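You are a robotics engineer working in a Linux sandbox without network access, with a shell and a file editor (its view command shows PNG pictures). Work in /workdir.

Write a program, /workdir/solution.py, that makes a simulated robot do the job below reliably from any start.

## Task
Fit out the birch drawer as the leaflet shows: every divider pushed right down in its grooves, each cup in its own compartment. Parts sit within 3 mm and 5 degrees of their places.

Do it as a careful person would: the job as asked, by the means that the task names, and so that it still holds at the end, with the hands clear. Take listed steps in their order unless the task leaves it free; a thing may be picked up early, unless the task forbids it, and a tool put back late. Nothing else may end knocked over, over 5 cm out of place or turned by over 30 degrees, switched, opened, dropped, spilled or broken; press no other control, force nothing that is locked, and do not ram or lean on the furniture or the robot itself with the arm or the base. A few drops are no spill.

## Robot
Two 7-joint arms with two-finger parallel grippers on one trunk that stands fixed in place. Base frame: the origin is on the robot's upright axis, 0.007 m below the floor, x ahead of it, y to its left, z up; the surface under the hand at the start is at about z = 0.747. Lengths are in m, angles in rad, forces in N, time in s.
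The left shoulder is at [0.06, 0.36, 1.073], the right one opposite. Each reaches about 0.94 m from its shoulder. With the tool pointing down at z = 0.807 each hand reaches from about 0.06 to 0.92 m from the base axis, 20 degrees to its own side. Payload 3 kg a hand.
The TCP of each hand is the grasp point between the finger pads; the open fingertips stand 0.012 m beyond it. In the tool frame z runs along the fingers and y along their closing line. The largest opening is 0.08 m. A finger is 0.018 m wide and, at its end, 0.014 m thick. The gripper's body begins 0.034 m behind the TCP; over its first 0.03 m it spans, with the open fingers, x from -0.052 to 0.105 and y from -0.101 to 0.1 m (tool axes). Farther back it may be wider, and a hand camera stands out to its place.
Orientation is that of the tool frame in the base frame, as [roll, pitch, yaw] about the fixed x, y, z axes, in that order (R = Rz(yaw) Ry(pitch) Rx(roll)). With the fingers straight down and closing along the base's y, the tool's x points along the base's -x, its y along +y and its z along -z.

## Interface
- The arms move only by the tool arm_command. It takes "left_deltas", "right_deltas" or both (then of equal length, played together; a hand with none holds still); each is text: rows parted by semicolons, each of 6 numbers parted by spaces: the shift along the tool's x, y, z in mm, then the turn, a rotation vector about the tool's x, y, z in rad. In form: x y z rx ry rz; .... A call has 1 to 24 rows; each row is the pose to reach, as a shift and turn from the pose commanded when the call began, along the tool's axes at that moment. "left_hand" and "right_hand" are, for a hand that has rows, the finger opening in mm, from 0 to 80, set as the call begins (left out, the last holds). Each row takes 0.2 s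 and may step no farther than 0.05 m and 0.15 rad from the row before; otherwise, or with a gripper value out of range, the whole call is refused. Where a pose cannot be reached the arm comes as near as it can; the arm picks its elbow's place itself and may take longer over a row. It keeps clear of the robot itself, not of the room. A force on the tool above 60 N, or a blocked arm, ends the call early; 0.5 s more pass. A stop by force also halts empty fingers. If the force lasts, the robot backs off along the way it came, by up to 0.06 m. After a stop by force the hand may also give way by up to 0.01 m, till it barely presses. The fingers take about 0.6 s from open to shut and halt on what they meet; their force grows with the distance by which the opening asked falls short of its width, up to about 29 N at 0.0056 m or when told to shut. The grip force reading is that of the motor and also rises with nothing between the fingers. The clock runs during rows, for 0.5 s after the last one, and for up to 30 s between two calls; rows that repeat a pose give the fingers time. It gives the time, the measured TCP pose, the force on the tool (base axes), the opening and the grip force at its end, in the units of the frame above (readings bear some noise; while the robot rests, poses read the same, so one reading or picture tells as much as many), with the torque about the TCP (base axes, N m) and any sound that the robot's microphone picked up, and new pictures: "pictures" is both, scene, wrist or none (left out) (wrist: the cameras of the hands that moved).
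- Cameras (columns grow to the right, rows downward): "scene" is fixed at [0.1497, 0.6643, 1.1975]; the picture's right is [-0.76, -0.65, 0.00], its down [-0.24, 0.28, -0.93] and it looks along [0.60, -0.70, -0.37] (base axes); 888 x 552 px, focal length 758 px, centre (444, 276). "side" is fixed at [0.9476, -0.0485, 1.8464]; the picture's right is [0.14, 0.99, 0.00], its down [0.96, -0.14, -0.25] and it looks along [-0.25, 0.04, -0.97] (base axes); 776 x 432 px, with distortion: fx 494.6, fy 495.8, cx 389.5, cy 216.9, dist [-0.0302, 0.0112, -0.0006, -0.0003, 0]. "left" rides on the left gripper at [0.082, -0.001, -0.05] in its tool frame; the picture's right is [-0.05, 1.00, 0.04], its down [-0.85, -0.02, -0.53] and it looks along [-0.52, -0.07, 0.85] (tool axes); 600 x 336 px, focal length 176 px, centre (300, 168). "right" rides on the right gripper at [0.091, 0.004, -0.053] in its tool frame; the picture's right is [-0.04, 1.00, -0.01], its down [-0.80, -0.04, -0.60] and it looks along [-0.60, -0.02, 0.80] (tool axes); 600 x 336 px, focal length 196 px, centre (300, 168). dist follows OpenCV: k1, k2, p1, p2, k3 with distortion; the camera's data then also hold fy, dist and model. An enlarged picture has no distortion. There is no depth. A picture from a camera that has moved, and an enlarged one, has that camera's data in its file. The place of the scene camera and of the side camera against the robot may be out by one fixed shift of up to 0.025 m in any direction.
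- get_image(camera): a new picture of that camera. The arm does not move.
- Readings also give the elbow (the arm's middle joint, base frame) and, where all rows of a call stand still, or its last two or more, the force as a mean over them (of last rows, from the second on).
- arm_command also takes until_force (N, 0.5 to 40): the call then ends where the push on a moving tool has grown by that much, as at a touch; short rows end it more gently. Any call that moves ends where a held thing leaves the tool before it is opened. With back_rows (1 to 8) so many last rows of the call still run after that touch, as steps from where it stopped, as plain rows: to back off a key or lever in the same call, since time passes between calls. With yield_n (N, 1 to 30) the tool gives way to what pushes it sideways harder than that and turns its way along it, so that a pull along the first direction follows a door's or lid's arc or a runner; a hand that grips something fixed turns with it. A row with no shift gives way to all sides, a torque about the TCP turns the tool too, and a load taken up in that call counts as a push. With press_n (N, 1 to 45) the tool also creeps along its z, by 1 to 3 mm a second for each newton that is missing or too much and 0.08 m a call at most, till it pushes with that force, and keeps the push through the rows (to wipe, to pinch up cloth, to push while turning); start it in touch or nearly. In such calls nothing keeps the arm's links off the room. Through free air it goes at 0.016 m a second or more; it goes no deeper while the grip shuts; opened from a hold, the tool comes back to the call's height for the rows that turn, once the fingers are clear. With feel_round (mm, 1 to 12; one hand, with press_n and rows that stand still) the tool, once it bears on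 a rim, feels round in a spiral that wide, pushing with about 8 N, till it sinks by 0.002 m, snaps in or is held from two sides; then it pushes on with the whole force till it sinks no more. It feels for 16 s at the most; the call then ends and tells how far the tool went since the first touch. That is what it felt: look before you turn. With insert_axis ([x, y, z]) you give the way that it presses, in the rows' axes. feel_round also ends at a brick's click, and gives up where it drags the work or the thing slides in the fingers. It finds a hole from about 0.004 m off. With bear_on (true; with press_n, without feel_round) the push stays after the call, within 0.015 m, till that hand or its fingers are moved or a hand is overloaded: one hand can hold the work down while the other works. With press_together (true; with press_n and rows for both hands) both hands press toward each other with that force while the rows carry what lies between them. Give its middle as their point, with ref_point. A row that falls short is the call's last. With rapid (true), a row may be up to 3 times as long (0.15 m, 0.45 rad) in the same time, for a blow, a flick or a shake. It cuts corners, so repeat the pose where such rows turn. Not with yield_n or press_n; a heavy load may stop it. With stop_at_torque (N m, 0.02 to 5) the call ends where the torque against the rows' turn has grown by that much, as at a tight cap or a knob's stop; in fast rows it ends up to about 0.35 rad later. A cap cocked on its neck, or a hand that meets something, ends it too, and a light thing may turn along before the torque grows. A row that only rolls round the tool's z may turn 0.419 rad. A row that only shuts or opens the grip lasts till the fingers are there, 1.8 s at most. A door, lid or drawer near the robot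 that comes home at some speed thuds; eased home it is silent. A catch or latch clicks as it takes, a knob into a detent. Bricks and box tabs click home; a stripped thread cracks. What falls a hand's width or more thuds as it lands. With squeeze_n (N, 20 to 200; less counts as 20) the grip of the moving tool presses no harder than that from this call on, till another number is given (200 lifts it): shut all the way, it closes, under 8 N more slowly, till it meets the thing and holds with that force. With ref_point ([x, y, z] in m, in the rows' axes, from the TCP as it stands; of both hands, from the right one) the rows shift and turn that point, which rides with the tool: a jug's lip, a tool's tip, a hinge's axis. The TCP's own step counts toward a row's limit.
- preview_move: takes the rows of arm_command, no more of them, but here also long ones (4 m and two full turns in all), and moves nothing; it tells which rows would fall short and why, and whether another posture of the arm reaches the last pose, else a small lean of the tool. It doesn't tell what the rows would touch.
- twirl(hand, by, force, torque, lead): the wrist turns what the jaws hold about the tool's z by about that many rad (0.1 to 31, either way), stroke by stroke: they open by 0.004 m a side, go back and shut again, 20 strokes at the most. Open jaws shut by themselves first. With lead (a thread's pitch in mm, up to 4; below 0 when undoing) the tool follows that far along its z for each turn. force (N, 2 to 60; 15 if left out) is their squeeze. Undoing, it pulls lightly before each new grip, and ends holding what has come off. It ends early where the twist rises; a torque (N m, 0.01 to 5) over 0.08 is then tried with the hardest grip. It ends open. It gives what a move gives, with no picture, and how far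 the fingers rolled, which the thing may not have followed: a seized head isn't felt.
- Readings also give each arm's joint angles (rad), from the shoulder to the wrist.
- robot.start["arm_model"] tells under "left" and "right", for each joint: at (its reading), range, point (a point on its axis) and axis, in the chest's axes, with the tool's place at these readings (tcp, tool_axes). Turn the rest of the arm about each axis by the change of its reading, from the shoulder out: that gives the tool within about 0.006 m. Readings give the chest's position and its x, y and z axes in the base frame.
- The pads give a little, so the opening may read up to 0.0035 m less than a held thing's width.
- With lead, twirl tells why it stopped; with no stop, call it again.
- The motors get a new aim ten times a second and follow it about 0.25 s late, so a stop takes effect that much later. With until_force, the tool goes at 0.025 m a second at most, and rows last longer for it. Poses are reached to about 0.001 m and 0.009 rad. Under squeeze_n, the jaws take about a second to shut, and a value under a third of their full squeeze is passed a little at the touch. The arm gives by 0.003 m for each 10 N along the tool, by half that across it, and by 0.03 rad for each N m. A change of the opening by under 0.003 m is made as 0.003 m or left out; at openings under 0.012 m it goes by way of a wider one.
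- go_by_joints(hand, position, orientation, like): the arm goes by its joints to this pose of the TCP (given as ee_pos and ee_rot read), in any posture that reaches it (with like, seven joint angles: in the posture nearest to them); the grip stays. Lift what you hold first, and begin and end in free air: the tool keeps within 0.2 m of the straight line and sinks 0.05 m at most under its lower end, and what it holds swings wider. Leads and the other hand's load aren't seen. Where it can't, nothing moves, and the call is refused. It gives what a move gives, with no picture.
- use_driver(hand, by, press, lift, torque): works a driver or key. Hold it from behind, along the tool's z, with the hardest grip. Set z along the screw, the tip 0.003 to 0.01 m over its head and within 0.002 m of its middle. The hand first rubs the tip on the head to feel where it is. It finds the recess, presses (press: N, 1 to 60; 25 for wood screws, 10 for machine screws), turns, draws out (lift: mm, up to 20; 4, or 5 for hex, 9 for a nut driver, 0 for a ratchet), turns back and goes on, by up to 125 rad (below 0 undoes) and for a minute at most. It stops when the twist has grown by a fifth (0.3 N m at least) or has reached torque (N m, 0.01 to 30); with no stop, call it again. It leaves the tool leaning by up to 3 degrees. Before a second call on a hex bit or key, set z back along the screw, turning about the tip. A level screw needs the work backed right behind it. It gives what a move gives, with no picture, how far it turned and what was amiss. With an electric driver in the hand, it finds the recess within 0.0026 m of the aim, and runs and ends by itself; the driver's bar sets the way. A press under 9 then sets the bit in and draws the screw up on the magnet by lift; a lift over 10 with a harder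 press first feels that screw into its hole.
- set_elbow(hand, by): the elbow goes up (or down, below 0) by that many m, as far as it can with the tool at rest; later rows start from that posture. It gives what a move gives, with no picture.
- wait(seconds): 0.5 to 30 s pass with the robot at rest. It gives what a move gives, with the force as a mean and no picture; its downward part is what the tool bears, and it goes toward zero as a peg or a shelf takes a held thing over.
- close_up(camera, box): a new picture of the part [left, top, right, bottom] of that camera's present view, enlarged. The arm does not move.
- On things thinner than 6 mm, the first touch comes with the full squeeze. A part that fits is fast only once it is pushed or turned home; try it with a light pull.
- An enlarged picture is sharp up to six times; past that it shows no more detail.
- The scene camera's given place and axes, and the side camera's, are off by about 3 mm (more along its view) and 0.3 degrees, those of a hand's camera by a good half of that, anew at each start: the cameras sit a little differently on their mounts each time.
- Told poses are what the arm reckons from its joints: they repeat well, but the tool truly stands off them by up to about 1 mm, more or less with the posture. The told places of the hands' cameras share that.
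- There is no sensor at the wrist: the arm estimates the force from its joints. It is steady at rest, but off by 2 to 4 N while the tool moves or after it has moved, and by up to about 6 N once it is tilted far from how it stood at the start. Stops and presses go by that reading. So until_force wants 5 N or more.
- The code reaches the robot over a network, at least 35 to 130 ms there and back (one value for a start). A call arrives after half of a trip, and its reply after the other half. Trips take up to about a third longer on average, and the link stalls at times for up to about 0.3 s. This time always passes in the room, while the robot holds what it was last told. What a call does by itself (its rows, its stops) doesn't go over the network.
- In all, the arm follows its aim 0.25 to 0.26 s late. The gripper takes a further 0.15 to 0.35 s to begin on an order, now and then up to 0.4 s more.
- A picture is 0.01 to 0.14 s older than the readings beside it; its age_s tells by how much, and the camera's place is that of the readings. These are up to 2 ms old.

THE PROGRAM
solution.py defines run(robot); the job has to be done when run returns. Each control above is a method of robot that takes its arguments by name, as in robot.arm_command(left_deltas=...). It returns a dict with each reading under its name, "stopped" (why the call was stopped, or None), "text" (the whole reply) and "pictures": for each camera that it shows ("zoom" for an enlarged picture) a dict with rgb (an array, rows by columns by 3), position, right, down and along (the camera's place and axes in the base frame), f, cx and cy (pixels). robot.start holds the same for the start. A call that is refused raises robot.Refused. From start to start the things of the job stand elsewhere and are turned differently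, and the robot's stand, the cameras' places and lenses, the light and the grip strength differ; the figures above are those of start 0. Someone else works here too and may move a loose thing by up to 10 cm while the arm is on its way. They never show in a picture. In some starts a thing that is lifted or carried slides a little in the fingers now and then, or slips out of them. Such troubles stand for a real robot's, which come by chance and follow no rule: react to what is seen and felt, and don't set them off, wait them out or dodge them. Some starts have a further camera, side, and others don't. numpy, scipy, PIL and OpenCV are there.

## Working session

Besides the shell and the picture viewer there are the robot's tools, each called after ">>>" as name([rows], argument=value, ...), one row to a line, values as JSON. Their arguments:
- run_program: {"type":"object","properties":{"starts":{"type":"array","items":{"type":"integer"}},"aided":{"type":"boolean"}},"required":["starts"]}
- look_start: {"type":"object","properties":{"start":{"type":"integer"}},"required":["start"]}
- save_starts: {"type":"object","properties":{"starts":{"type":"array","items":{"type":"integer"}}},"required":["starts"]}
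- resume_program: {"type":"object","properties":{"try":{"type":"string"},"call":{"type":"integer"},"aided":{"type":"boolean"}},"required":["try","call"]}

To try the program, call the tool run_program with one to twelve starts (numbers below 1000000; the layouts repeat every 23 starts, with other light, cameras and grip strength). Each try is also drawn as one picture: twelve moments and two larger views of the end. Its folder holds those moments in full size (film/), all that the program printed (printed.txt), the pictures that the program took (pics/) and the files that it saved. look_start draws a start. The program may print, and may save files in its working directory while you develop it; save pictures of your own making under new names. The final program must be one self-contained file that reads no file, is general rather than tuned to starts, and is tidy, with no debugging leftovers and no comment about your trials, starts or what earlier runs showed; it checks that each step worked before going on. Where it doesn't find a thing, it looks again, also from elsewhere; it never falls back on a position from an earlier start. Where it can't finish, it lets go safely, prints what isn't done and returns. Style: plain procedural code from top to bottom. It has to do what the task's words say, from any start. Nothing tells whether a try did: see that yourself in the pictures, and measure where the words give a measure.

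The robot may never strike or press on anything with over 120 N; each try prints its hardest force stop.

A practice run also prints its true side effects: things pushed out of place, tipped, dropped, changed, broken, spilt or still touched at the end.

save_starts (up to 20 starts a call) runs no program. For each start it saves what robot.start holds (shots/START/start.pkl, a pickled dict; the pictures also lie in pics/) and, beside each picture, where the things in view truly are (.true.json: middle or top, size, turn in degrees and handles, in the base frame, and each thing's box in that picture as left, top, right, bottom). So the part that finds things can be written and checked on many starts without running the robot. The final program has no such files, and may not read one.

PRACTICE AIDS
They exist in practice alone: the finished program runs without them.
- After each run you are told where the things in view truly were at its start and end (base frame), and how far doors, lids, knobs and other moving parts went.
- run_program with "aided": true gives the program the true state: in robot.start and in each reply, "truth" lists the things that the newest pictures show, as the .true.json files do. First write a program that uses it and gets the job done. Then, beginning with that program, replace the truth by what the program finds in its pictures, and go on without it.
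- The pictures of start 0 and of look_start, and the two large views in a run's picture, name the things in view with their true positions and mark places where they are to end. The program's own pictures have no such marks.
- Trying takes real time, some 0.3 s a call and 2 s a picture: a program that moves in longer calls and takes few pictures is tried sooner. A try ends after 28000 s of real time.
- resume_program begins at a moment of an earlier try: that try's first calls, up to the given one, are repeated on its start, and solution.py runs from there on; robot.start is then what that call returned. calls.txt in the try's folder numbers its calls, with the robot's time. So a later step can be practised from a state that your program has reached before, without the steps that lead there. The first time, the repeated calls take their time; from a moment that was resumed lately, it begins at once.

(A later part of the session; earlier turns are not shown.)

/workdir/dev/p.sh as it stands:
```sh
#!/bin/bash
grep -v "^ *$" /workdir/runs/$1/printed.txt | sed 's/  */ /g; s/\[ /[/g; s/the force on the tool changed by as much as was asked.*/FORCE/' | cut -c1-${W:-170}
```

>>> run_program(starts=[23,24,25,26,27,29,34], aided=true)

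```text
start 23: the program ran to its end; ended at 94 s after 54 calls; force stops 0; side effects: none; picture: runs/012_start23/film.png
truly, at the start (base frame, m): birch drawer middle [0.682, 0.013, 0.775], turned -88.0 degrees; long drawer rail middle [0.849, 0.002, 0.773], turned 94.0 degrees; grooved divider middle [0.73, 0.385, 0.773], turned -169.0 degrees; grooved divider middle [0.737, 0.344, 0.773], turned -169.0 degrees; grooved divider middle [0.745, 0.303, 0.773], turned -169.0 degrees; grooved divider middle [0.753, 0.262, 0.773], turned -169.0 degrees; short divider middle [0.554, -0.254, 0.773], turned -101.0 degrees; short divider middle [0.592, -0.262, 0.773], turned -101.0 degrees; short divider middle [0.63, -0.269, 0.773], turned -101.0 degrees; short divider middle [0.668, -0.276, 0.773], turned -101.0 degrees; short divider middle [0.706, -0.284, 0.773], turned -101.0 degrees; short divider middle [0.745, -0.291, 0.773], turned -101.0 degrees; short divider middle [0.783, -0.299, 0.773], turned -101.0 degrees; white organizer cup middle [0.654, -0.386, 0.776], turned -106.0 degrees; blue organizer cup middle [0.944, -0.442, 0.776], turned -52.0 degrees; red organizer cup middle [0.798, -0.437, 0.776], turned -105.0 degrees
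truly, at the end (base frame, m): birch drawer middle [0.682, 0.013, 0.775], turned -88.0 degrees; long drawer rail middle [0.454, -0.001, 0.752], turned 96.0 degrees; grooved divider middle [0.73, 0.385, 0.773], turned -169.0 degrees; grooved divider middle [0.737, 0.344, 0.773], turned -169.0 degrees; grooved divider middle [0.745, 0.303, 0.773], turned -169.0 degrees; grooved divider middle [0.753, 0.262, 0.773], turned -169.0 degrees; short divider middle [0.554, -0.254, 0.773], turned -101.0 degrees; short divider middle [0.592, -0.262, 0.773], turned -101.0 degrees; short divider middle [0.63, -0.269, 0.773], turned -101.0 degrees; short divider middle [0.668, -0.276, 0.773], turned -101.0 degrees; short divider middle [0.706, -0.284, 0.773], turned -101.0 degrees; short divider middle [0.745, -0.291, 0.773], turned -101.0 degrees; short divider middle [0.783, -0.299, 0.773], turned -101.0 degrees; white organizer cup middle [0.654, -0.386, 0.776], turned -106.0 degrees; blue organizer cup middle [0.944, -0.442, 0.776], turned -52.0 degrees; red organizer cup middle [0.798, -0.437, 0.776], turned -105.0 degrees

start 24: the program ran to its end; ended at 631 s after 305 calls; force stops 0; side effects: none; picture: runs/012_start24/film.png
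truly, at the start (base frame, m): birch drawer middle [0.692, -0.081, 0.772], turned -101.0 degrees; long drawer rail middle [0.9, -0.136, 0.77], turned 90.0 degrees; grooved divider middle [0.757, 0.333, 0.77], turned 165.0 degrees; grooved divider middle [0.745, 0.286, 0.77], turned 165.0 degrees; grooved divider middle [0.732, 0.239, 0.77], turned 165.0 degrees; grooved divider middle [0.719, 0.192, 0.77], turned 165.0 degrees; short divider middle [0.538, -0.353, 0.77], turned -100.0 degrees; short divider middle [0.585, -0.344, 0.77], turned -101.0 degrees; short divider middle [0.629, -0.353, 0.77], turned -101.0 degrees; short divider middle [0.674, -0.362, 0.77], turned -101.0 degrees; short divider middle [0.718, -0.371, 0.77], turned -101.0 degrees; short divider middle [0.759, -0.393, 0.77], turned -101.0 degrees; short divider middle [0.807, -0.389, 0.77], turned -101.0 degrees; white organizer cup middle [0.885, -0.509, 0.773], turned -124.0 degrees; blue organizer cup middle [0.756, -0.498, 0.773], turned -47.0 degrees; red organizer cup middle [0.638, -0.481, 0.773], turned -141.0 degrees
truly, at the end (base frame, m): birch drawer middle [0.691, -0.083, 0.772], turned -101.0 degrees; long drawer rail middle [0.741, -0.093, 0.77], turned 79.0 degrees; grooved divider middle [0.628, -0.199, 0.785], turned 169.0 degrees; grooved divider middle [0.643, -0.117, 0.784], turned 169.0 degrees; grooved divider middle [0.658, -0.034, 0.785], turned 169.0 degrees; grooved divider middle [0.674, 0.048, 0.784], turned 169.0 degrees; short divider middle [0.806, 0.024, 0.77], turned 170.0 degrees; short divider middle [0.791, -0.059, 0.77], turned 170.0 degrees; short divider middle [0.776, -0.141, 0.77], turned 170.0 degrees; short divider middle [0.681, 0.09,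 0.77], turned -100.0 degrees; short divider middle [0.709, 0.0, 0.77], turned -101.0 degrees; short divider middle [0.593, -0.15, 0.77], turned -100.0 degrees; short divider middle [0.619, -0.24, 0.77], turned -101.0 degrees; white organizer cup middle [0.813, 0.064, 0.779], turned -59.0 degrees; blue organizer cup middle [0.798, -0.016, 0.779], turned 74.0 degrees; red organizer cup middle [0.783, -0.099, 0.779], turned -94.0 degrees

start 25: the program ran to its end; ended at 63 s after 40 calls; force stops 0; side effects: the hand isn't clear of org drawer; picture: runs/012_start25/film.png
truly, at the start (base frame, m): birch drawer middle [0.63, -0.035, 0.775], turned -91.0 degrees; long drawer rail middle [0.873, 0.006, 0.773], turned 88.0 degrees; grooved divider middle [0.705, 0.36, 0.773], turned 155.0 degrees; grooved divider middle [0.686, 0.319, 0.773], turned 155.0 degrees; grooved divider middle [0.668, 0.278, 0.773], turned -25.0 degrees; grooved divider middle [0.649, 0.237, 0.773], turned -25.0 degrees; short divider middle [0.551, -0.33, 0.773], turned -94.0 degrees; short divider middle [0.593, -0.333, 0.773], turned -94.0 degrees; short divider middle [0.634, -0.34, 0.773], turned -94.0 degrees; short divider middle [0.677, -0.338, 0.773], turned -94.0 degrees; short divider middle [0.719, -0.34, 0.773], turned -94.0 degrees; short divider middle [0.761, -0.337, 0.773], turned -94.0 degrees; short divider middle [0.803, -0.346, 0.773], turned -94.0 degrees; white organizer cup middle [0.648, -0.429, 0.775], turned -104.0 degrees; blue organizer cup middle [0.731, -0.498, 0.775], turned 107.0 degrees; red organizer cup middle [0.862, -0.449, 0.775], turned -101.0 degrees
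truly, at the end (base frame, m): birch drawer middle [0.629, -0.035, 0.775], turned -91.0 degrees; long drawer rail middle [0.873, 0.006, 0.773], turned 88.0 degrees; grooved divider middle [0.705, 0.36, 0.773], turned 155.0 degrees; grooved divider middle [0.686, 0.319, 0.773], turned 155.0 degrees; grooved divider middle [0.668, 0.278, 0.773], turned -25.0 degrees; grooved divider middle [0.649, 0.237, 0.773], turned -25.0 degrees; short divider middle [0.551, -0.33, 0.773], turned -94.0 degrees; short divider middle [0.593, -0.333, 0.773], turned -94.0 degrees; short divider middle [0.634, -0.34, 0.773], turned -94.0 degrees; short divider middle [0.677, -0.338, 0.773], turned -94.0 degrees; short divider middle [0.719, -0.34, 0.773], turned -94.0 degrees; short divider middle [0.761, -0.337, 0.773], turned -94.0 degrees; short divider middle [0.803, -0.346, 0.773], turned -94.0 degrees; white organizer cup middle [0.648, -0.429, 0.775], turned -104.0 degrees; blue organizer cup middle [0.731, -0.498, 0.775], turned 107.0 degrees; red organizer cup middle [0.862, -0.449, 0.775], turned -101.0 degrees

start 26: the program ran to its end; ended at 108 s after 64 calls; force stops 0; side effects: org rail is still touched; picture: runs/012_start26/film.png
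truly, at the start (base frame, m): birch drawer middle [0.667, -0.055, 0.765], turned 89.0 degrees; long drawer rail middle [0.86, 0.047, 0.763], turned 93.0 degrees; grooved divider middle [0.653, 0.315, 0.763], turned 178.0 degrees; grooved divider middle [0.652, 0.272, 0.763], turned 178.0 degrees; grooved divider middle [0.65, 0.228, 0.763], turned 178.0 degrees; grooved divider middle [0.649, 0.185, 0.763], turned 178.0 degrees; short divider middle [0.531, -0.316, 0.763], turned -92.0 degrees; short divider middle [0.573, -0.31, 0.763], turned -92.0 degrees; short divider middle [0.614, -0.303, 0.763], turned -92.0 degrees; short divider middle [0.654, -0.313, 0.763], turned -92.0 degrees; short divider middle [0.694, -0.315, 0.763], turned -92.0 degrees; short divider middle [0.735, -0.322, 0.763], turned -91.0 degrees; short divider middle [0.775, -0.318, 0.763], turned -92.0 degrees; white organizer cup middle [0.765, -0.447, 0.766], turned -123.0 degrees; blue organizer cup middle [0.891, -0.329, 0.766], turned 24.0 degrees; red organizer cup middle [0.604, -0.437, 0.766], turned -91.0 degrees
truly, at the end (base frame, m): birch drawer middle [0.667, -0.054, 0.765], turned 89.0 degrees; long drawer rail middle [0.714, -0.055, 0.816], turned 89.0 degrees; grooved divider middle [0.653, 0.315, 0.763], turned 178.0 degrees; grooved divider middle [0.652, 0.272, 0.763], turned 178.0 degrees; grooved divider middle [0.65, 0.228, 0.763], turned 178.0 degrees; grooved divider middle [0.649, 0.185, 0.763], turned 178.0 degrees; short divider middle [0.531, -0.316, 0.763], turned -92.0 degrees; short divider middle [0.573, -0.31, 0.763], turned -92.0 degrees; short divider middle [0.614, -0.303, 0.763], turned -92.0 degrees; short divider middle [0.654, -0.313, 0.763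], turned -92.0 degrees; short divider middle [0.694, -0.315, 0.763], turned -92.0 degrees; short divider middle [0.735, -0.322, 0.763], turned -91.0 degrees; short divider middle [0.775, -0.318, 0.763], turned -92.0 degrees; white organizer cup middle [0.765, -0.447, 0.766], turned -123.0 degrees; blue organizer cup middle [0.891, -0.329, 0.766], turned 24.0 degrees; red organizer cup middle [0.604, -0.437, 0.766], turned -91.0 degrees

start 27: the program ran to its end; ended at 94 s after 54 calls; force stops 0; side effects: org rail is still touched; picture: runs/012_start27/film.png
truly, at the start (base frame, m): birch drawer middle [0.668, -0.221, 0.768], turned -94.0 degrees; long drawer rail middle [0.856, -0.26, 0.766], turned 81.0 degrees; grooved divider middle [0.848, 0.181, 0.766], turned 154.0 degrees; grooved divider middle [0.829, 0.14, 0.766], turned 154.0 degrees; grooved divider middle [0.816, 0.097, 0.766], turned 155.0 degrees; grooved divider middle [0.79, 0.059, 0.766], turned 154.0 degrees; short divider middle [0.536, -0.476, 0.766], turned -104.0 degrees; short divider middle [0.578, -0.479, 0.766], turned -102.0 degrees; short divider middle [0.617, -0.496, 0.766], turned -104.0 degrees; short divider middle [0.658, -0.507, 0.766], turned -104.0 degrees; short divider middle [0.699, -0.517, 0.766], turned -104.0 degrees; short divider middle [0.739, -0.528, 0.766], turned -104.0 degrees; short divider middle [0.779, -0.541, 0.766], turned -106.0 degrees; white organizer cup middle [0.842, -0.599, 0.769], turned -78.0 degrees; blue organizer cup middle [0.646, -0.656, 0.769], turned -162.0 degrees; red organizer cup middle [0.516, -0.569, 0.769], turned -23.0 degrees
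truly, at the end (base frame, m): birch drawer middle [0.668, -0.221, 0.768], turned -94.0 degrees; long drawer rail middle [0.716, -0.227, 0.817], turned 86.0 degrees; grooved divider middle [0.848, 0.181, 0.766], turned 154.0 degrees; grooved divider middle [0.829, 0.14, 0.766], turned 154.0 degrees; grooved divider middle [0.816, 0.097, 0.766], turned 155.0 degrees; grooved divider middle [0.79, 0.059, 0.766], turned 154.0 degrees; short divider middle [0.536, -0.476, 0.766], turned -104.0 degrees; short divider middle [0.578, -0.479, 0.766], turned -102.0 degrees; short divider middle [0.617, -0.496, 0.766], turned -104.0 degrees; short divider middle [0.658, -0.507, 0.766], turned -104.0 degrees; short divider middle [0.699, -0.517, 0.766], turned -104.0 degrees; short divider middle [0.739, -0.528, 0.766], turned -104.0 degrees; short divider middle [0.779, -0.541, 0.766], turned -106.0 degrees; white organizer cup middle [0.842, -0.599, 0.769], turned -78.0 degrees; blue organizer cup middle [0.646, -0.656, 0.769], turned -162.0 degrees; red organizer cup middle [0.516, -0.569, 0.769], turned -23.0 degrees

start 29: the program ran to its end; ended at 656 s after 316 calls; force stops 0; side effects: none; picture: runs/012_start29/film.png
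truly, at the start (base frame, m): birch drawer middle [0.617, 0.024, 0.775], turned -87.0 degrees; long drawer rail middle [0.84, -0.038, 0.773], turned 100.0 degrees; grooved divider middle [0.718, 0.416, 0.773], turned 138.0 degrees; grooved divider middle [0.698, 0.373, 0.773], turned 139.0 degrees; grooved divider middle [0.657, 0.349, 0.773], turned 138.0 degrees; grooved divider middle [0.627, 0.315, 0.773], turned 138.0 degrees; short divider middle [0.532, -0.289, 0.773], turned -93.0 degrees; short divider middle [0.574, -0.291, 0.773], turned -93.0 degrees; short divider middle [0.616, -0.293, 0.773], turned -93.0 degrees; short divider middle [0.658, -0.295, 0.773], turned -93.0 degrees; short divider middle [0.7, -0.297, 0.773], turned -93.0 degrees; short divider middle [0.743, -0.299, 0.773], turned -93.0 degrees; short divider middle [0.785, -0.301, 0.773], turned -93.0 degrees; white organizer cup middle [0.752, -0.402, 0.775], turned -91.0 degrees; blue organizer cup middle [0.623, -0.419, 0.775], turned 13.0 degrees; red organizer cup middle [0.912, -0.403, 0.775], turned -82.0 degrees
truly, at the end (base frame, m): birch drawer middle [0.617, 0.021, 0.775], turned -87.0 degrees; long drawer rail middle [0.664, 0.023, 0.773], turned 93.0 degrees; grooved divider middle [0.586, -0.099, 0.78], turned -177.0 degrees; grooved divider middle [0.581, -0.021, 0.774], turned -177.0 degrees; grooved divider middle [0.576, 0.057, 0.773], turned -177.0 degrees; grooved divider middle [0.572, 0.136, 0.773], turned -177.0 degrees; short divider middle [0.697, 0.143, 0.773], turned 4.0 degrees; short divider middle [0.702, 0.065, 0.773], turned -176.0 degrees; short divider middle [0.705, -0.014, 0.773], turned -176.0 degrees; short divider middle [0.569, 0.176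, 0.773], turned -86.0 degrees; short divider middle [0.614, 0.1, 0.773], turned -87.0 degrees; short divider middle [0.543, -0.063, 0.773], turned -87.0 degrees; short divider middle [0.588, -0.139, 0.773], turned -87.0 degrees; white organizer cup middle [0.693, 0.182, 0.781], turned -28.0 degrees; blue organizer cup middle [0.698, 0.104, 0.781], turned 104.0 degrees; red organizer cup middle [0.704, 0.026, 0.781], turned -50.0 degrees

start 34: the program ran to its end; ended at 60 s after 37 calls; force stops 0; side effects: none; picture: runs/012_start34/film.png
truly, at the start (base frame, m): birch drawer middle [0.706, 0.026, 0.779], turned -96.0 degrees; long drawer rail middle [0.913, 0.08, 0.777], turned 77.0 degrees; grooved divider middle [0.693, 0.471, 0.777], turned 173.0 degrees; grooved divider middle [0.687, 0.424, 0.777], turned 173.0 degrees; grooved divider middle [0.681, 0.376, 0.777], turned 173.0 degrees; grooved divider middle [0.675, 0.329, 0.777], turned 173.0 degrees; short divider middle [0.579, -0.249, 0.777], turned -95.0 degrees; short divider middle [0.622, -0.256, 0.777], turned -94.0 degrees; short divider middle [0.668, -0.257, 0.777], turned -95.0 degrees; short divider middle [0.712, -0.261, 0.777], turned -95.0 degrees; short divider middle [0.757, -0.265, 0.777], turned -95.0 degrees; short divider middle [0.801, -0.28, 0.777], turned -96.0 degrees; short divider middle [0.846, -0.273, 0.777], turned -95.0 degrees; white organizer cup middle [0.868, -0.378, 0.78], turned -92.0 degrees; blue organizer cup middle [0.712, -0.382, 0.78], turned -167.0 degrees; red organizer cup middle [0.632, -0.348, 0.78], turned -102.0 degrees
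truly, at the end (base frame, m): birch drawer middle [0.706, 0.026, 0.779], turned -96.0 degrees; long drawer rail middle [0.913, 0.08, 0.777], turned 77.0 degrees; grooved divider middle [0.693, 0.471, 0.777], turned 173.0 degrees; grooved divider middle [0.687, 0.424, 0.777], turned 173.0 degrees; grooved divider middle [0.681, 0.376, 0.777], turned 173.0 degrees; grooved divider middle [0.675, 0.329, 0.777], turned 173.0 degrees; short divider middle [0.579, -0.249, 0.777], turned -95.0 degrees; short divider middle [0.622, -0.256, 0.777], turned -94.0 degrees; short divider middle [0.668, -0.257, 0.777], turned -95.0 degrees; short divider middle [0.712, -0.261, 0.777], turned -95.0 degrees; short divider middle [0.757, -0.265, 0.777], turned -95.0 degrees; short divider middle [0.801, -0.28, 0.777], turned -96.0 degrees; short divider middle [0.846, -0.273, 0.777], turned -95.0 degrees; white organizer cup middle [0.868, -0.378, 0.78], turned -92.0 degrees; blue organizer cup middle [0.712, -0.382, 0.78], turned -167.0 degrees; red organizer cup middle [0.632, -0.348, 0.78], turned -102.0 degrees
```

```bash
cd /workdir; for r in runs/012*; do echo $r; dev/p.sh $(basename $r) | grep "leaflet\|REPLY\|STUCK" | grep -v FORCE; dev/p.sh $(basename $r) | tail -n 4; done
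```

```text
runs/012_start23
[9] leaflet 0.67 [918.58 -46.59 747.15] -1.0
[51] REPLY stopped in row 4 (left hand): the held thing left the tool; the commanded pose is now the measured one stopped in row 4 (left hand): the held thing left the to
[51] STUCK way
[47] relocate rail [-0.09 0.36 -0. 0. -0. 1.89] 0.98
[49] shut 0.0091 [0. 0.8 -0.6] 32.8
[51] REPLY stopped in row 4 (left hand): the held thing left the tool; the commanded pose is now the measured one stopped in row 4 (left hand): the held thing left the to
[51] STUCK way
runs/012_start24
[9] leaflet 0.59 [959.62 -152.49 738.5 ] -7.0
[300] drawer [0.27 -0.25 0.08 -0.45 -2.17 0.81] 0.89
[301] register [1.41 -1.9 -1.61 -4.89 0.49 -3.69] 0.81
[301] held [0.43 0.66 2.34 -7.23 -15.78 0.06] 0.77
[302] cup [1.49 -1.01 2.15 -12.34 -7.64 -1.59] [-1.4 0.2 4.5]
runs/012_start25
[9] leaflet 0.59 [922.08 -109.43 743.5 ] -1.0
[37] STUCK met
[34] rail relay right cost 10.5 [-98.23 0. 35.1 ] pitch -0.10 roll 0.30
[36] relocate rail [0.99 -0.55 0. 0. 0. 8.78] 0.88
[37] REPLY stopped in row 2 (right hand): FORCE
[37] STUCK met
runs/012_start26
[9] leaflet 0.71 [954.42 -36.89 735.54] -5.0
[61] STUCK missed the groove
[61] register [0.42 0.73 -0.58 0.78 -0.29 -1.4 ] 0.62
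[61] held [-0.91 -0. -1.44 -0.01 -4.29 -0. ] 0.82
[61] D2 [-0.89 -0.62 -0.53 -0.88 -2.92 -0.19] [1.9 -1.9 9.1]
[61] STUCK missed the groove
runs/012_start27
[9] leaflet 0.71 [930.69 -309.75 737.37] -18.0
[51] STUCK missed the groove
[51] register [-1.5 0.51 -1.29 -4.13 -0.75 2.3 ] 0.81
[51] held [-0.25 -0. -0.1 -0. 1.81 0. ] 0.63
[51] D2 [-1.57 -0.81 -7.47 -1.49 -1.22 0.41] [-1.9 -0.9 2.1]
[51] STUCK missed the groove
runs/012_start29
[9] leaflet 0.61 [928.62 -67.7 744. ] -8.0
[311] drawer [0.17 -0.28 -0.29 -0.17 -0.7 0.18] 0.93
[312] register [0.96 -1.2 -0.52 -1.52 -3.43 -1.05] 0.83
[312] held [0.82 1.82 0.51 7.68 -32.79 0. ] 0.73
[313] cup [2.05 -0.12 2.73 -5.89 -9.94 -2.57] [-0.8 1.7 8. ]
runs/012_start34
[9] leaflet 0.74 [901.15 76.38 746.28] -6.000000000000001
[34] STUCK no way to take the rail
[9] leaflet 0.74 [901.15 76.38 746.28] -6.000000000000001
[9] drawer [704.99 25.58 746.28] 430.11837312925235
[9] [{'name': 'birch drawer', 'centre': [0.706, 0.026, 0.779], 'size': [0.43, 0.281, 0.065], 'yaw': -96.0, 'tilt': 0, 'foot_top_z': [0.747, 0.812]}]
[34] STUCK no way to take the rail
```

```bash
cd /workdir && ls -la . src dev runs | head -100 && cat src/00_head.py src/10_motion.py
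```

```text
.:
total 80
drwxr-xr-x  8 agent agent  4096 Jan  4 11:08 .
drwxr-xr-x 22 root  root   4096 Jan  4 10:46 ..
drwxr-xr-x  2 agent agent  4096 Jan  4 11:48 dev
drwxr-xr-x  2 agent agent  4096 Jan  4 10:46 pics
drwxr-xr-x 39 agent agent  4096 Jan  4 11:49 runs
drwxr-xr-x 14 agent agent  4096 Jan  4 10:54 shots
-rw-r--r--  1 agent agent 48652 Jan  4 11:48 solution.py
drwxr-xr-x  2 agent agent  4096 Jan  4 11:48 src
drwxr-xr-x  3 agent agent  4096 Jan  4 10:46 start0

dev:
total 37480
drwxr-xr-x 2 agent agent    4096 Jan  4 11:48 .
drwxr-xr-x 8 agent agent    4096 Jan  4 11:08 ..
-rw-r--r-- 1 agent agent 3884369 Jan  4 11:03 a1.png
-rw-r--r-- 1 agent agent 1280434 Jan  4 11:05 a2.png
-rw-r--r-- 1 agent agent  835927 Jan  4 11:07 a3.png
-rw-r--r-- 1 agent agent 2712267 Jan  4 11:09 a4.png
-rw-r--r-- 1 agent agent 1137314 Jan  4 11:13 a5.png
-rw-r--r-- 1 agent agent  433515 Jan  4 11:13 a6.png
-rw-r--r-- 1 agent agent 1217057 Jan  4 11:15 a7.png
-rw-r--r-- 1 agent agent  792673 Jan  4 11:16 a8.png
-rw-r--r-- 1 agent agent 2972430 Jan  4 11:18 b1.png
-rw-r--r-- 1 agent agent 2276814 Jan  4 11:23 b2.png
-rw-r--r-- 1 agent agent 2589955 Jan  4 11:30 b3.png
-rw-r--r-- 1 agent agent 2679847 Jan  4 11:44 b4.png
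-rw-r--r-- 1 agent agent 1370151 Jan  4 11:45 b5.png
-rw-r--r-- 1 agent agent 3349696 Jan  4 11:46 b6.png
-rw-r--r-- 1 agent agent 1728326 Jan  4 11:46 b7.png
-rw-r--r-- 1 agent agent 1359691 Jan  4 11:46 b8.png
-rw-r--r-- 1 agent agent    1527 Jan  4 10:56 base.py
-rw-r--r-- 1 agent agent    3498 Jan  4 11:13 bundle.py
-rw-r--r-- 1 agent agent    2711 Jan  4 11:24 debug.py
-rw-r--r-- 1 agent agent    3375 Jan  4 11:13 drawers.pkl
-rw-r--r-- 1 agent agent    1921 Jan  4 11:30 lib.py
-rw-r--r-- 1 agent agent 3917822 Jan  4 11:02 m.png
-rw-r--r-- 1 agent agent 3683263 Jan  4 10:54 m2.png
-rw-r--r-- 1 agent agent     623 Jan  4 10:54 mont.py
-rwxr-xr-x 1 agent agent     171 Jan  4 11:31 p.sh
-rw-r--r-- 1 agent agent    2905 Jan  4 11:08 probe1.py
-rw-r--r-- 1 agent agent    2633 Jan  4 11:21 probe2.py
-rw-r--r-- 1 agent agent     695 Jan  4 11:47 probe3.py
-rw-r--r-- 1 agent agent     266 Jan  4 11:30 show.py
-rw-r--r-- 1 agent agent     709 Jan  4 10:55 t1.py
-rw-r--r-- 1 agent agent     841 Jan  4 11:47 t10.py
-rw-r--r-- 1 agent agent     601 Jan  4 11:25 t11.py
-rw-r--r-- 1 agent agent     878 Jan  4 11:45 t12.py
-rw-r--r-- 1 agent agent     866 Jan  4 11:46 t13.py
-rw-r--r-- 1 agent agent     292 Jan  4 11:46 t14.py
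-rw-r--r-- 1 agent agent     841 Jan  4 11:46 t15.py
-rw-r--r-- 1 agent agent     728 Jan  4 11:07 t2.py
-rw-r--r-- 1 agent agent    1520 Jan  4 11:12 t3.py
-rw-r--r-- 1 agent agent     822 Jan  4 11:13 t4.py
-rw-r--r-- 1 agent agent    2408 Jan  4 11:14 t5.py
-rw-r--r-- 1 agent agent    1372 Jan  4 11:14 t6.py
-rw-r--r-- 1 agent agent     973 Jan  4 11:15 t7.py
-rw-r--r-- 1 agent agent     887 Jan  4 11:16 t8.py
-rw-r--r-- 1 agent agent    2228 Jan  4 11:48 t9.py
-rw-r--r-- 1 agent agent     341 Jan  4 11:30 tr.py
-rw-r--r-- 1 agent agent     750 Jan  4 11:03 util.py

runs:
total 156
drwxr-xr-x 39 agent agent 4096 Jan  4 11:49 .
drwxr-xr-x  8 agent agent 4096 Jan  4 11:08 ..
drwxr-xr-x  4 agent agent 4096 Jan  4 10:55 002_start0
drwxr-xr-x  4 agent agent 4096 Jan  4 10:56 003_start0
drwxr-xr-x  4 agent agent 4096 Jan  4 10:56 003_start1
drwxr-xr-x  4 agent agent 4096 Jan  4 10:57 003_start10
drwxr-xr-x  4 agent agent 4096 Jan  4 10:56 003_start11
drwxr-xr-x  4 agent agent 4096 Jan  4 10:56 003_start2
drwxr-xr-x  4 agent agent 4096 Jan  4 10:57 003_start3
drwxr-xr-x  4 agent agent 4096 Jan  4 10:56 003_start4
drwxr-xr-x  4 agent agent 4096 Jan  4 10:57 003_start5
drwxr-xr-x  4 agent agent 4096 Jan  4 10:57 003_start6
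drwxr-xr-x  4 agent agent 4096 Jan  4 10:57 003_start7
drwxr-xr-x  4 agent agent 4096 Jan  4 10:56 003_start8
drwxr-xr-x  4 agent agent 4096 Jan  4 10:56 003_start9
drwxr-xr-x  4 agent agent 4096 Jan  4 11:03 004_start0
drwxr-xr-x  4 agent agent 4096 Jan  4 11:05 005_start0
drwxr-xr-x  4 agent agent 4096 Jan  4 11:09 006_start23
drwxr-xr-x  4 agent agent 4096 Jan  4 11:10 007_start24
drwxr-xr-x  4 agent agent 4096 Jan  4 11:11 007_start25
drwxr-xr-x  4 agent agent 4096 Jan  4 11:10 007_start27
drwxr-xr-x  4 agent agent 4096 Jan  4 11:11 007_start29
drwxr-xr-x  4 agent agent 4096 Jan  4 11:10 007_start30
drwxr-xr-x  4 agent agent 4096 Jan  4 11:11 007_start31
drwxr-xr-x  4 agent agent 4096 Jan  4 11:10 007_start32
drwxr-xr-x  4 agent agent 4096 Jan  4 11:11 007_start34
drwxr-xr-x  4 agent agent 4096 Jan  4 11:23 008_start0
drwxr-xr-x  4 agent agent 4096 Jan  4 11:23 008_start2
drwxr-xr-x  4 agent agent 4096 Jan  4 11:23 008_start8
drwxr-xr-x  4 agent agent 4096 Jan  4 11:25 009_start0
drwxr-xr-x  4 agent agent 4096 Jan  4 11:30 010_start0
drwxr-xr-x  4 agent agent 4096 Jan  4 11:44 011_start0
drwxr-xr-x  4 agent agent 4096 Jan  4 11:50 012_start23
drwxr-xr-x  4 agent agent 4096 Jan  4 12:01 012_start24
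drwxr-xr-x  4 agent agent 4096 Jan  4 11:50 012_start25
import cv2
import numpy as np
from numpy.linalg import inv, norm
from scipy.spatial import ConvexHull
from scipy.spatial.transform import Rotation

UP = np.array([0.0, 0.0, 1.0])
HANDS = ('left', 'right')

# The arms.
WRIST_BACK, WRIST_OUT = 0.207, 0.088
STRETCH = 0.716
ROLL_MIDDLE, ROLL_SPAN = {'left': -0.785, 'right': 0.785}, 2.75

# About how high the work lies; the true height is measured.
TABLE = 0.747

# The kit at its nominal size; the real size is this times a measured scale.
DRAWER_DEPTH, DRAWER_WIDTH, DRAWER_HEIGHT, WALL, FLOOR = 0.264, 0.404, 0.061, 0.012, 0.006
THICK, HEIGHT = 0.010, 0.045
GROOVE_WIDTH, GROOVE_DEPTH = 0.0116, 0.0035
LENGTH = {'rail': 0.385, 'grooved': 0.167, 'short': 0.073}
COLUMN, ROW = 0.078, 0.040
RAIL_X, GROOVED_X, BACK_X = 0.047, -0.039, 0.086
RACK_FLOOR = 0.006
CUP_RADIUS, CUP_WALL, CUP_HEIGHT = 0.029, 0.0032, 0.062
LEAFLET_WIDTH, LEAFLET_HEIGHT, LEAFLET_LEAN = 0.42, 0.307, 0.54

# Finger openings for taking a thing and for letting it go.
OPEN = {'rail': 0.02, 'grooved': 0.026, 'short': 0.024, 'cup': 0.022}
RELEASE = {'rail': 0.022, 'grooved': 0.022, 'short': 0.02, 'cup': 0.016}

S = {}


class Stuck(Exception):
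    """The job cannot go on."""


# ---------------------------------------------------------------- poses

def turn(vector):
    return Rotation.from_rotvec(vector).as_matrix()


def pose(position, axes=np.eye(3)):
    T = np.zeros(np.shape(position)[:-1] + (4, 4))
    T[..., :3, :3], T[..., :3, 3], T[..., 3, 3] = axes, position, 1
    return T


def upright(x, y, z, yaw):
    return pose([x, y, z], turn(UP * yaw))


def carry(T, points):
    return np.asarray(points, float) @ T[:3, :3].T + T[:3, 3]


def shifted(T, shift):
    return pose(T[:3, 3] + shift, T[:3, :3])


def at_height(T, z):
    return shifted(T, UP * (z - T[2, 3]))


def yaw_of(T):
    return np.arctan2(T[1, 0], T[0, 0])


def wrap(angle, period=2 * np.pi):
    return (angle + period / 2) % period - period / 2


def gap(A, B):
    """Shift and turn that lead from pose A to pose B, in A's axes."""
    D = inv(A) @ B
    return D[:3, 3], Rotation.from_matrix(D[:3, :3]).as_rotvec()


def between(A, B, share):
    shift, spin = gap(A, B)
    return A @ pose(shift * share, turn(spin * share))


def tool_axes(yaw, pitch=0.0, roll=0.0):
    """Fingers down, the camera facing along yaw; a positive pitch lifts the camera."""
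    angles = np.stack(np.broadcast_arrays(yaw, roll, pitch), -1)
    return Rotation.from_euler('ZXY', angles).as_matrix() * [-1, 1, -1]


# ---------------------------------------------------------------- arms

def posture(hand, T):
    """For a tool pose, or a stack of them: the distance from shoulder to wrist, the last joint's roll, the wrist's height."""
    z = T[..., :3, 2]
    arm = T[..., :3, 3] - WRIST_BACK * z - S['shoulder'][hand]
    inward = (arm * z).sum(-1, keepdims=True) * z - arm
    inward /= norm(inward, axis=-1, keepdims=True)
    arm += WRIST_OUT * inward
    roll = np.arctan2((inward * T[..., :3, 1]).sum(-1), (inward * T[..., :3, 0]).sum(-1))
    return norm(arm, axis=-1), wrap(roll - ROLL_MIDDLE[hand]) + ROLL_MIDDLE[hand], arm[..., 2] + S['shoulder'][hand][2]


def reaches(hand, T, stretch=STRETCH):
    distance, roll, height = posture(hand, T)
    return (0.26 < distance) & (distance < stretch) & (abs(roll - ROLL_MIDDLE[hand]) < ROLL_SPAN) & (height > S['table'] + 0.14)


def tool(hand):
    reading = S['reading']
    return pose(reading[hand + '_ee_pos'], Rotation.from_euler('xyz', reading[hand + '_ee_rot']).as_matrix())


def opening(hand):
    return S['reading'][hand + '_grip_width']


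def send(hand, poses, width=None, touching=False, **options):
    """One call with a row for each pose. True if all rows ran."""
    aim = S['aim'][hand]
    rows = []
    for T in poses:
        shift, spin = gap(aim, T)
        rows.append(' '.join('%.5f' % v for v in np.r_[shift * 1000, spin]))
    if width is not None:
        options[hand + '_hand'] = float(np.clip(width * 1000, 0, 80))
    options[hand + '_deltas'] = '; '.join(rows)
    reading = S['reading'] = S['robot'].arm_command(**options)
    whole = reading['stopped'] is None and 'out of reach' not in reading['text']
    if not whole or 'press_n' in options:
        S['aim'][hand], S['trust'][hand] = tool(hand), 0
    elif touching:
        S['aim'][hand] = poses[-1]
    else:
        # The commanded pose is not told: it is averaged from where the free arm comes to rest.
        astray = norm(gap(poses[-1], tool(hand))[0]) > 0.004
        S['trust'][hand] = 1 if astray else min(S['trust'][hand] + 1, 5)
        S['aim'][hand] = between(poses[-1], tool(hand), 1 / S['trust'][hand])
    return whole


def move(hand, *waypoints, step=0.045, rest=0, **options):
    """Straight lines through the waypoints, then `rest` rows at rest. True if it got there."""
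    poses = [S['aim'][hand]]
    for T in waypoints:
        start = poses[-1]
        shift, spin = gap(start, T)
        count = max(1, int(np.ceil(max(norm(shift) / step, norm(spin) / 0.125))))
        poses += [between(start, T, (i + 1) / count) for i in range(count)]
    poses = poses[1:] + poses[-1:] * rest
    for first in range(0, len(poses), 24):
        if not send(hand, poses[first:first + 24], **options):
            return False
    return True


def travel(hand, goal, height, **options):
    """Up to the height, across with the wrist turning the way its joint allows, and down to the goal."""
    start = S['aim'][hand]
    ends = [at_height(T, max(T[2, 3], height)) for T in (start, goal)]
    yaws, leans = [], []
    for T in ends:
        lean = Rotation.align_vectors([T[:3, 2]], [-UP])[0]
        yaw = yaw_of(pose(np.zeros(3), -lean.as_matrix().T @ T[:3, :3]))
        dx, dy, _ = T[:3, 3] - S['shoulder'][hand]
        unwound = np.arctan2(dy, dx) + posture(hand, T)[1]
        yaws.append(unwound + wrap(yaw - unwound))
        leans.append(lean.as_rotvec())
    sweep = np.hypot(yaws[1] - yaws[0], norm(leans[1] - leans[0]))
    count = max(1, int(np.ceil(max(norm(ends[1][:3, 3] - ends[0][:3, 3]) / 0.044, sweep / 0.115))))
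    waypoints = ends[:1] if start[2, 3] < height - 0.002 else []
    for share in np.linspace(0, 1, count + 1)[1:]:
        position, yaw, lean = ((1 - share) * a + share * b for a, b in ([T[:3, 3] for T in ends], yaws, leans))
        waypoints.append(pose(position, turn(lean) @ tool_axes(yaw)))
    return move(hand, *waypoints, goal, **options)
```

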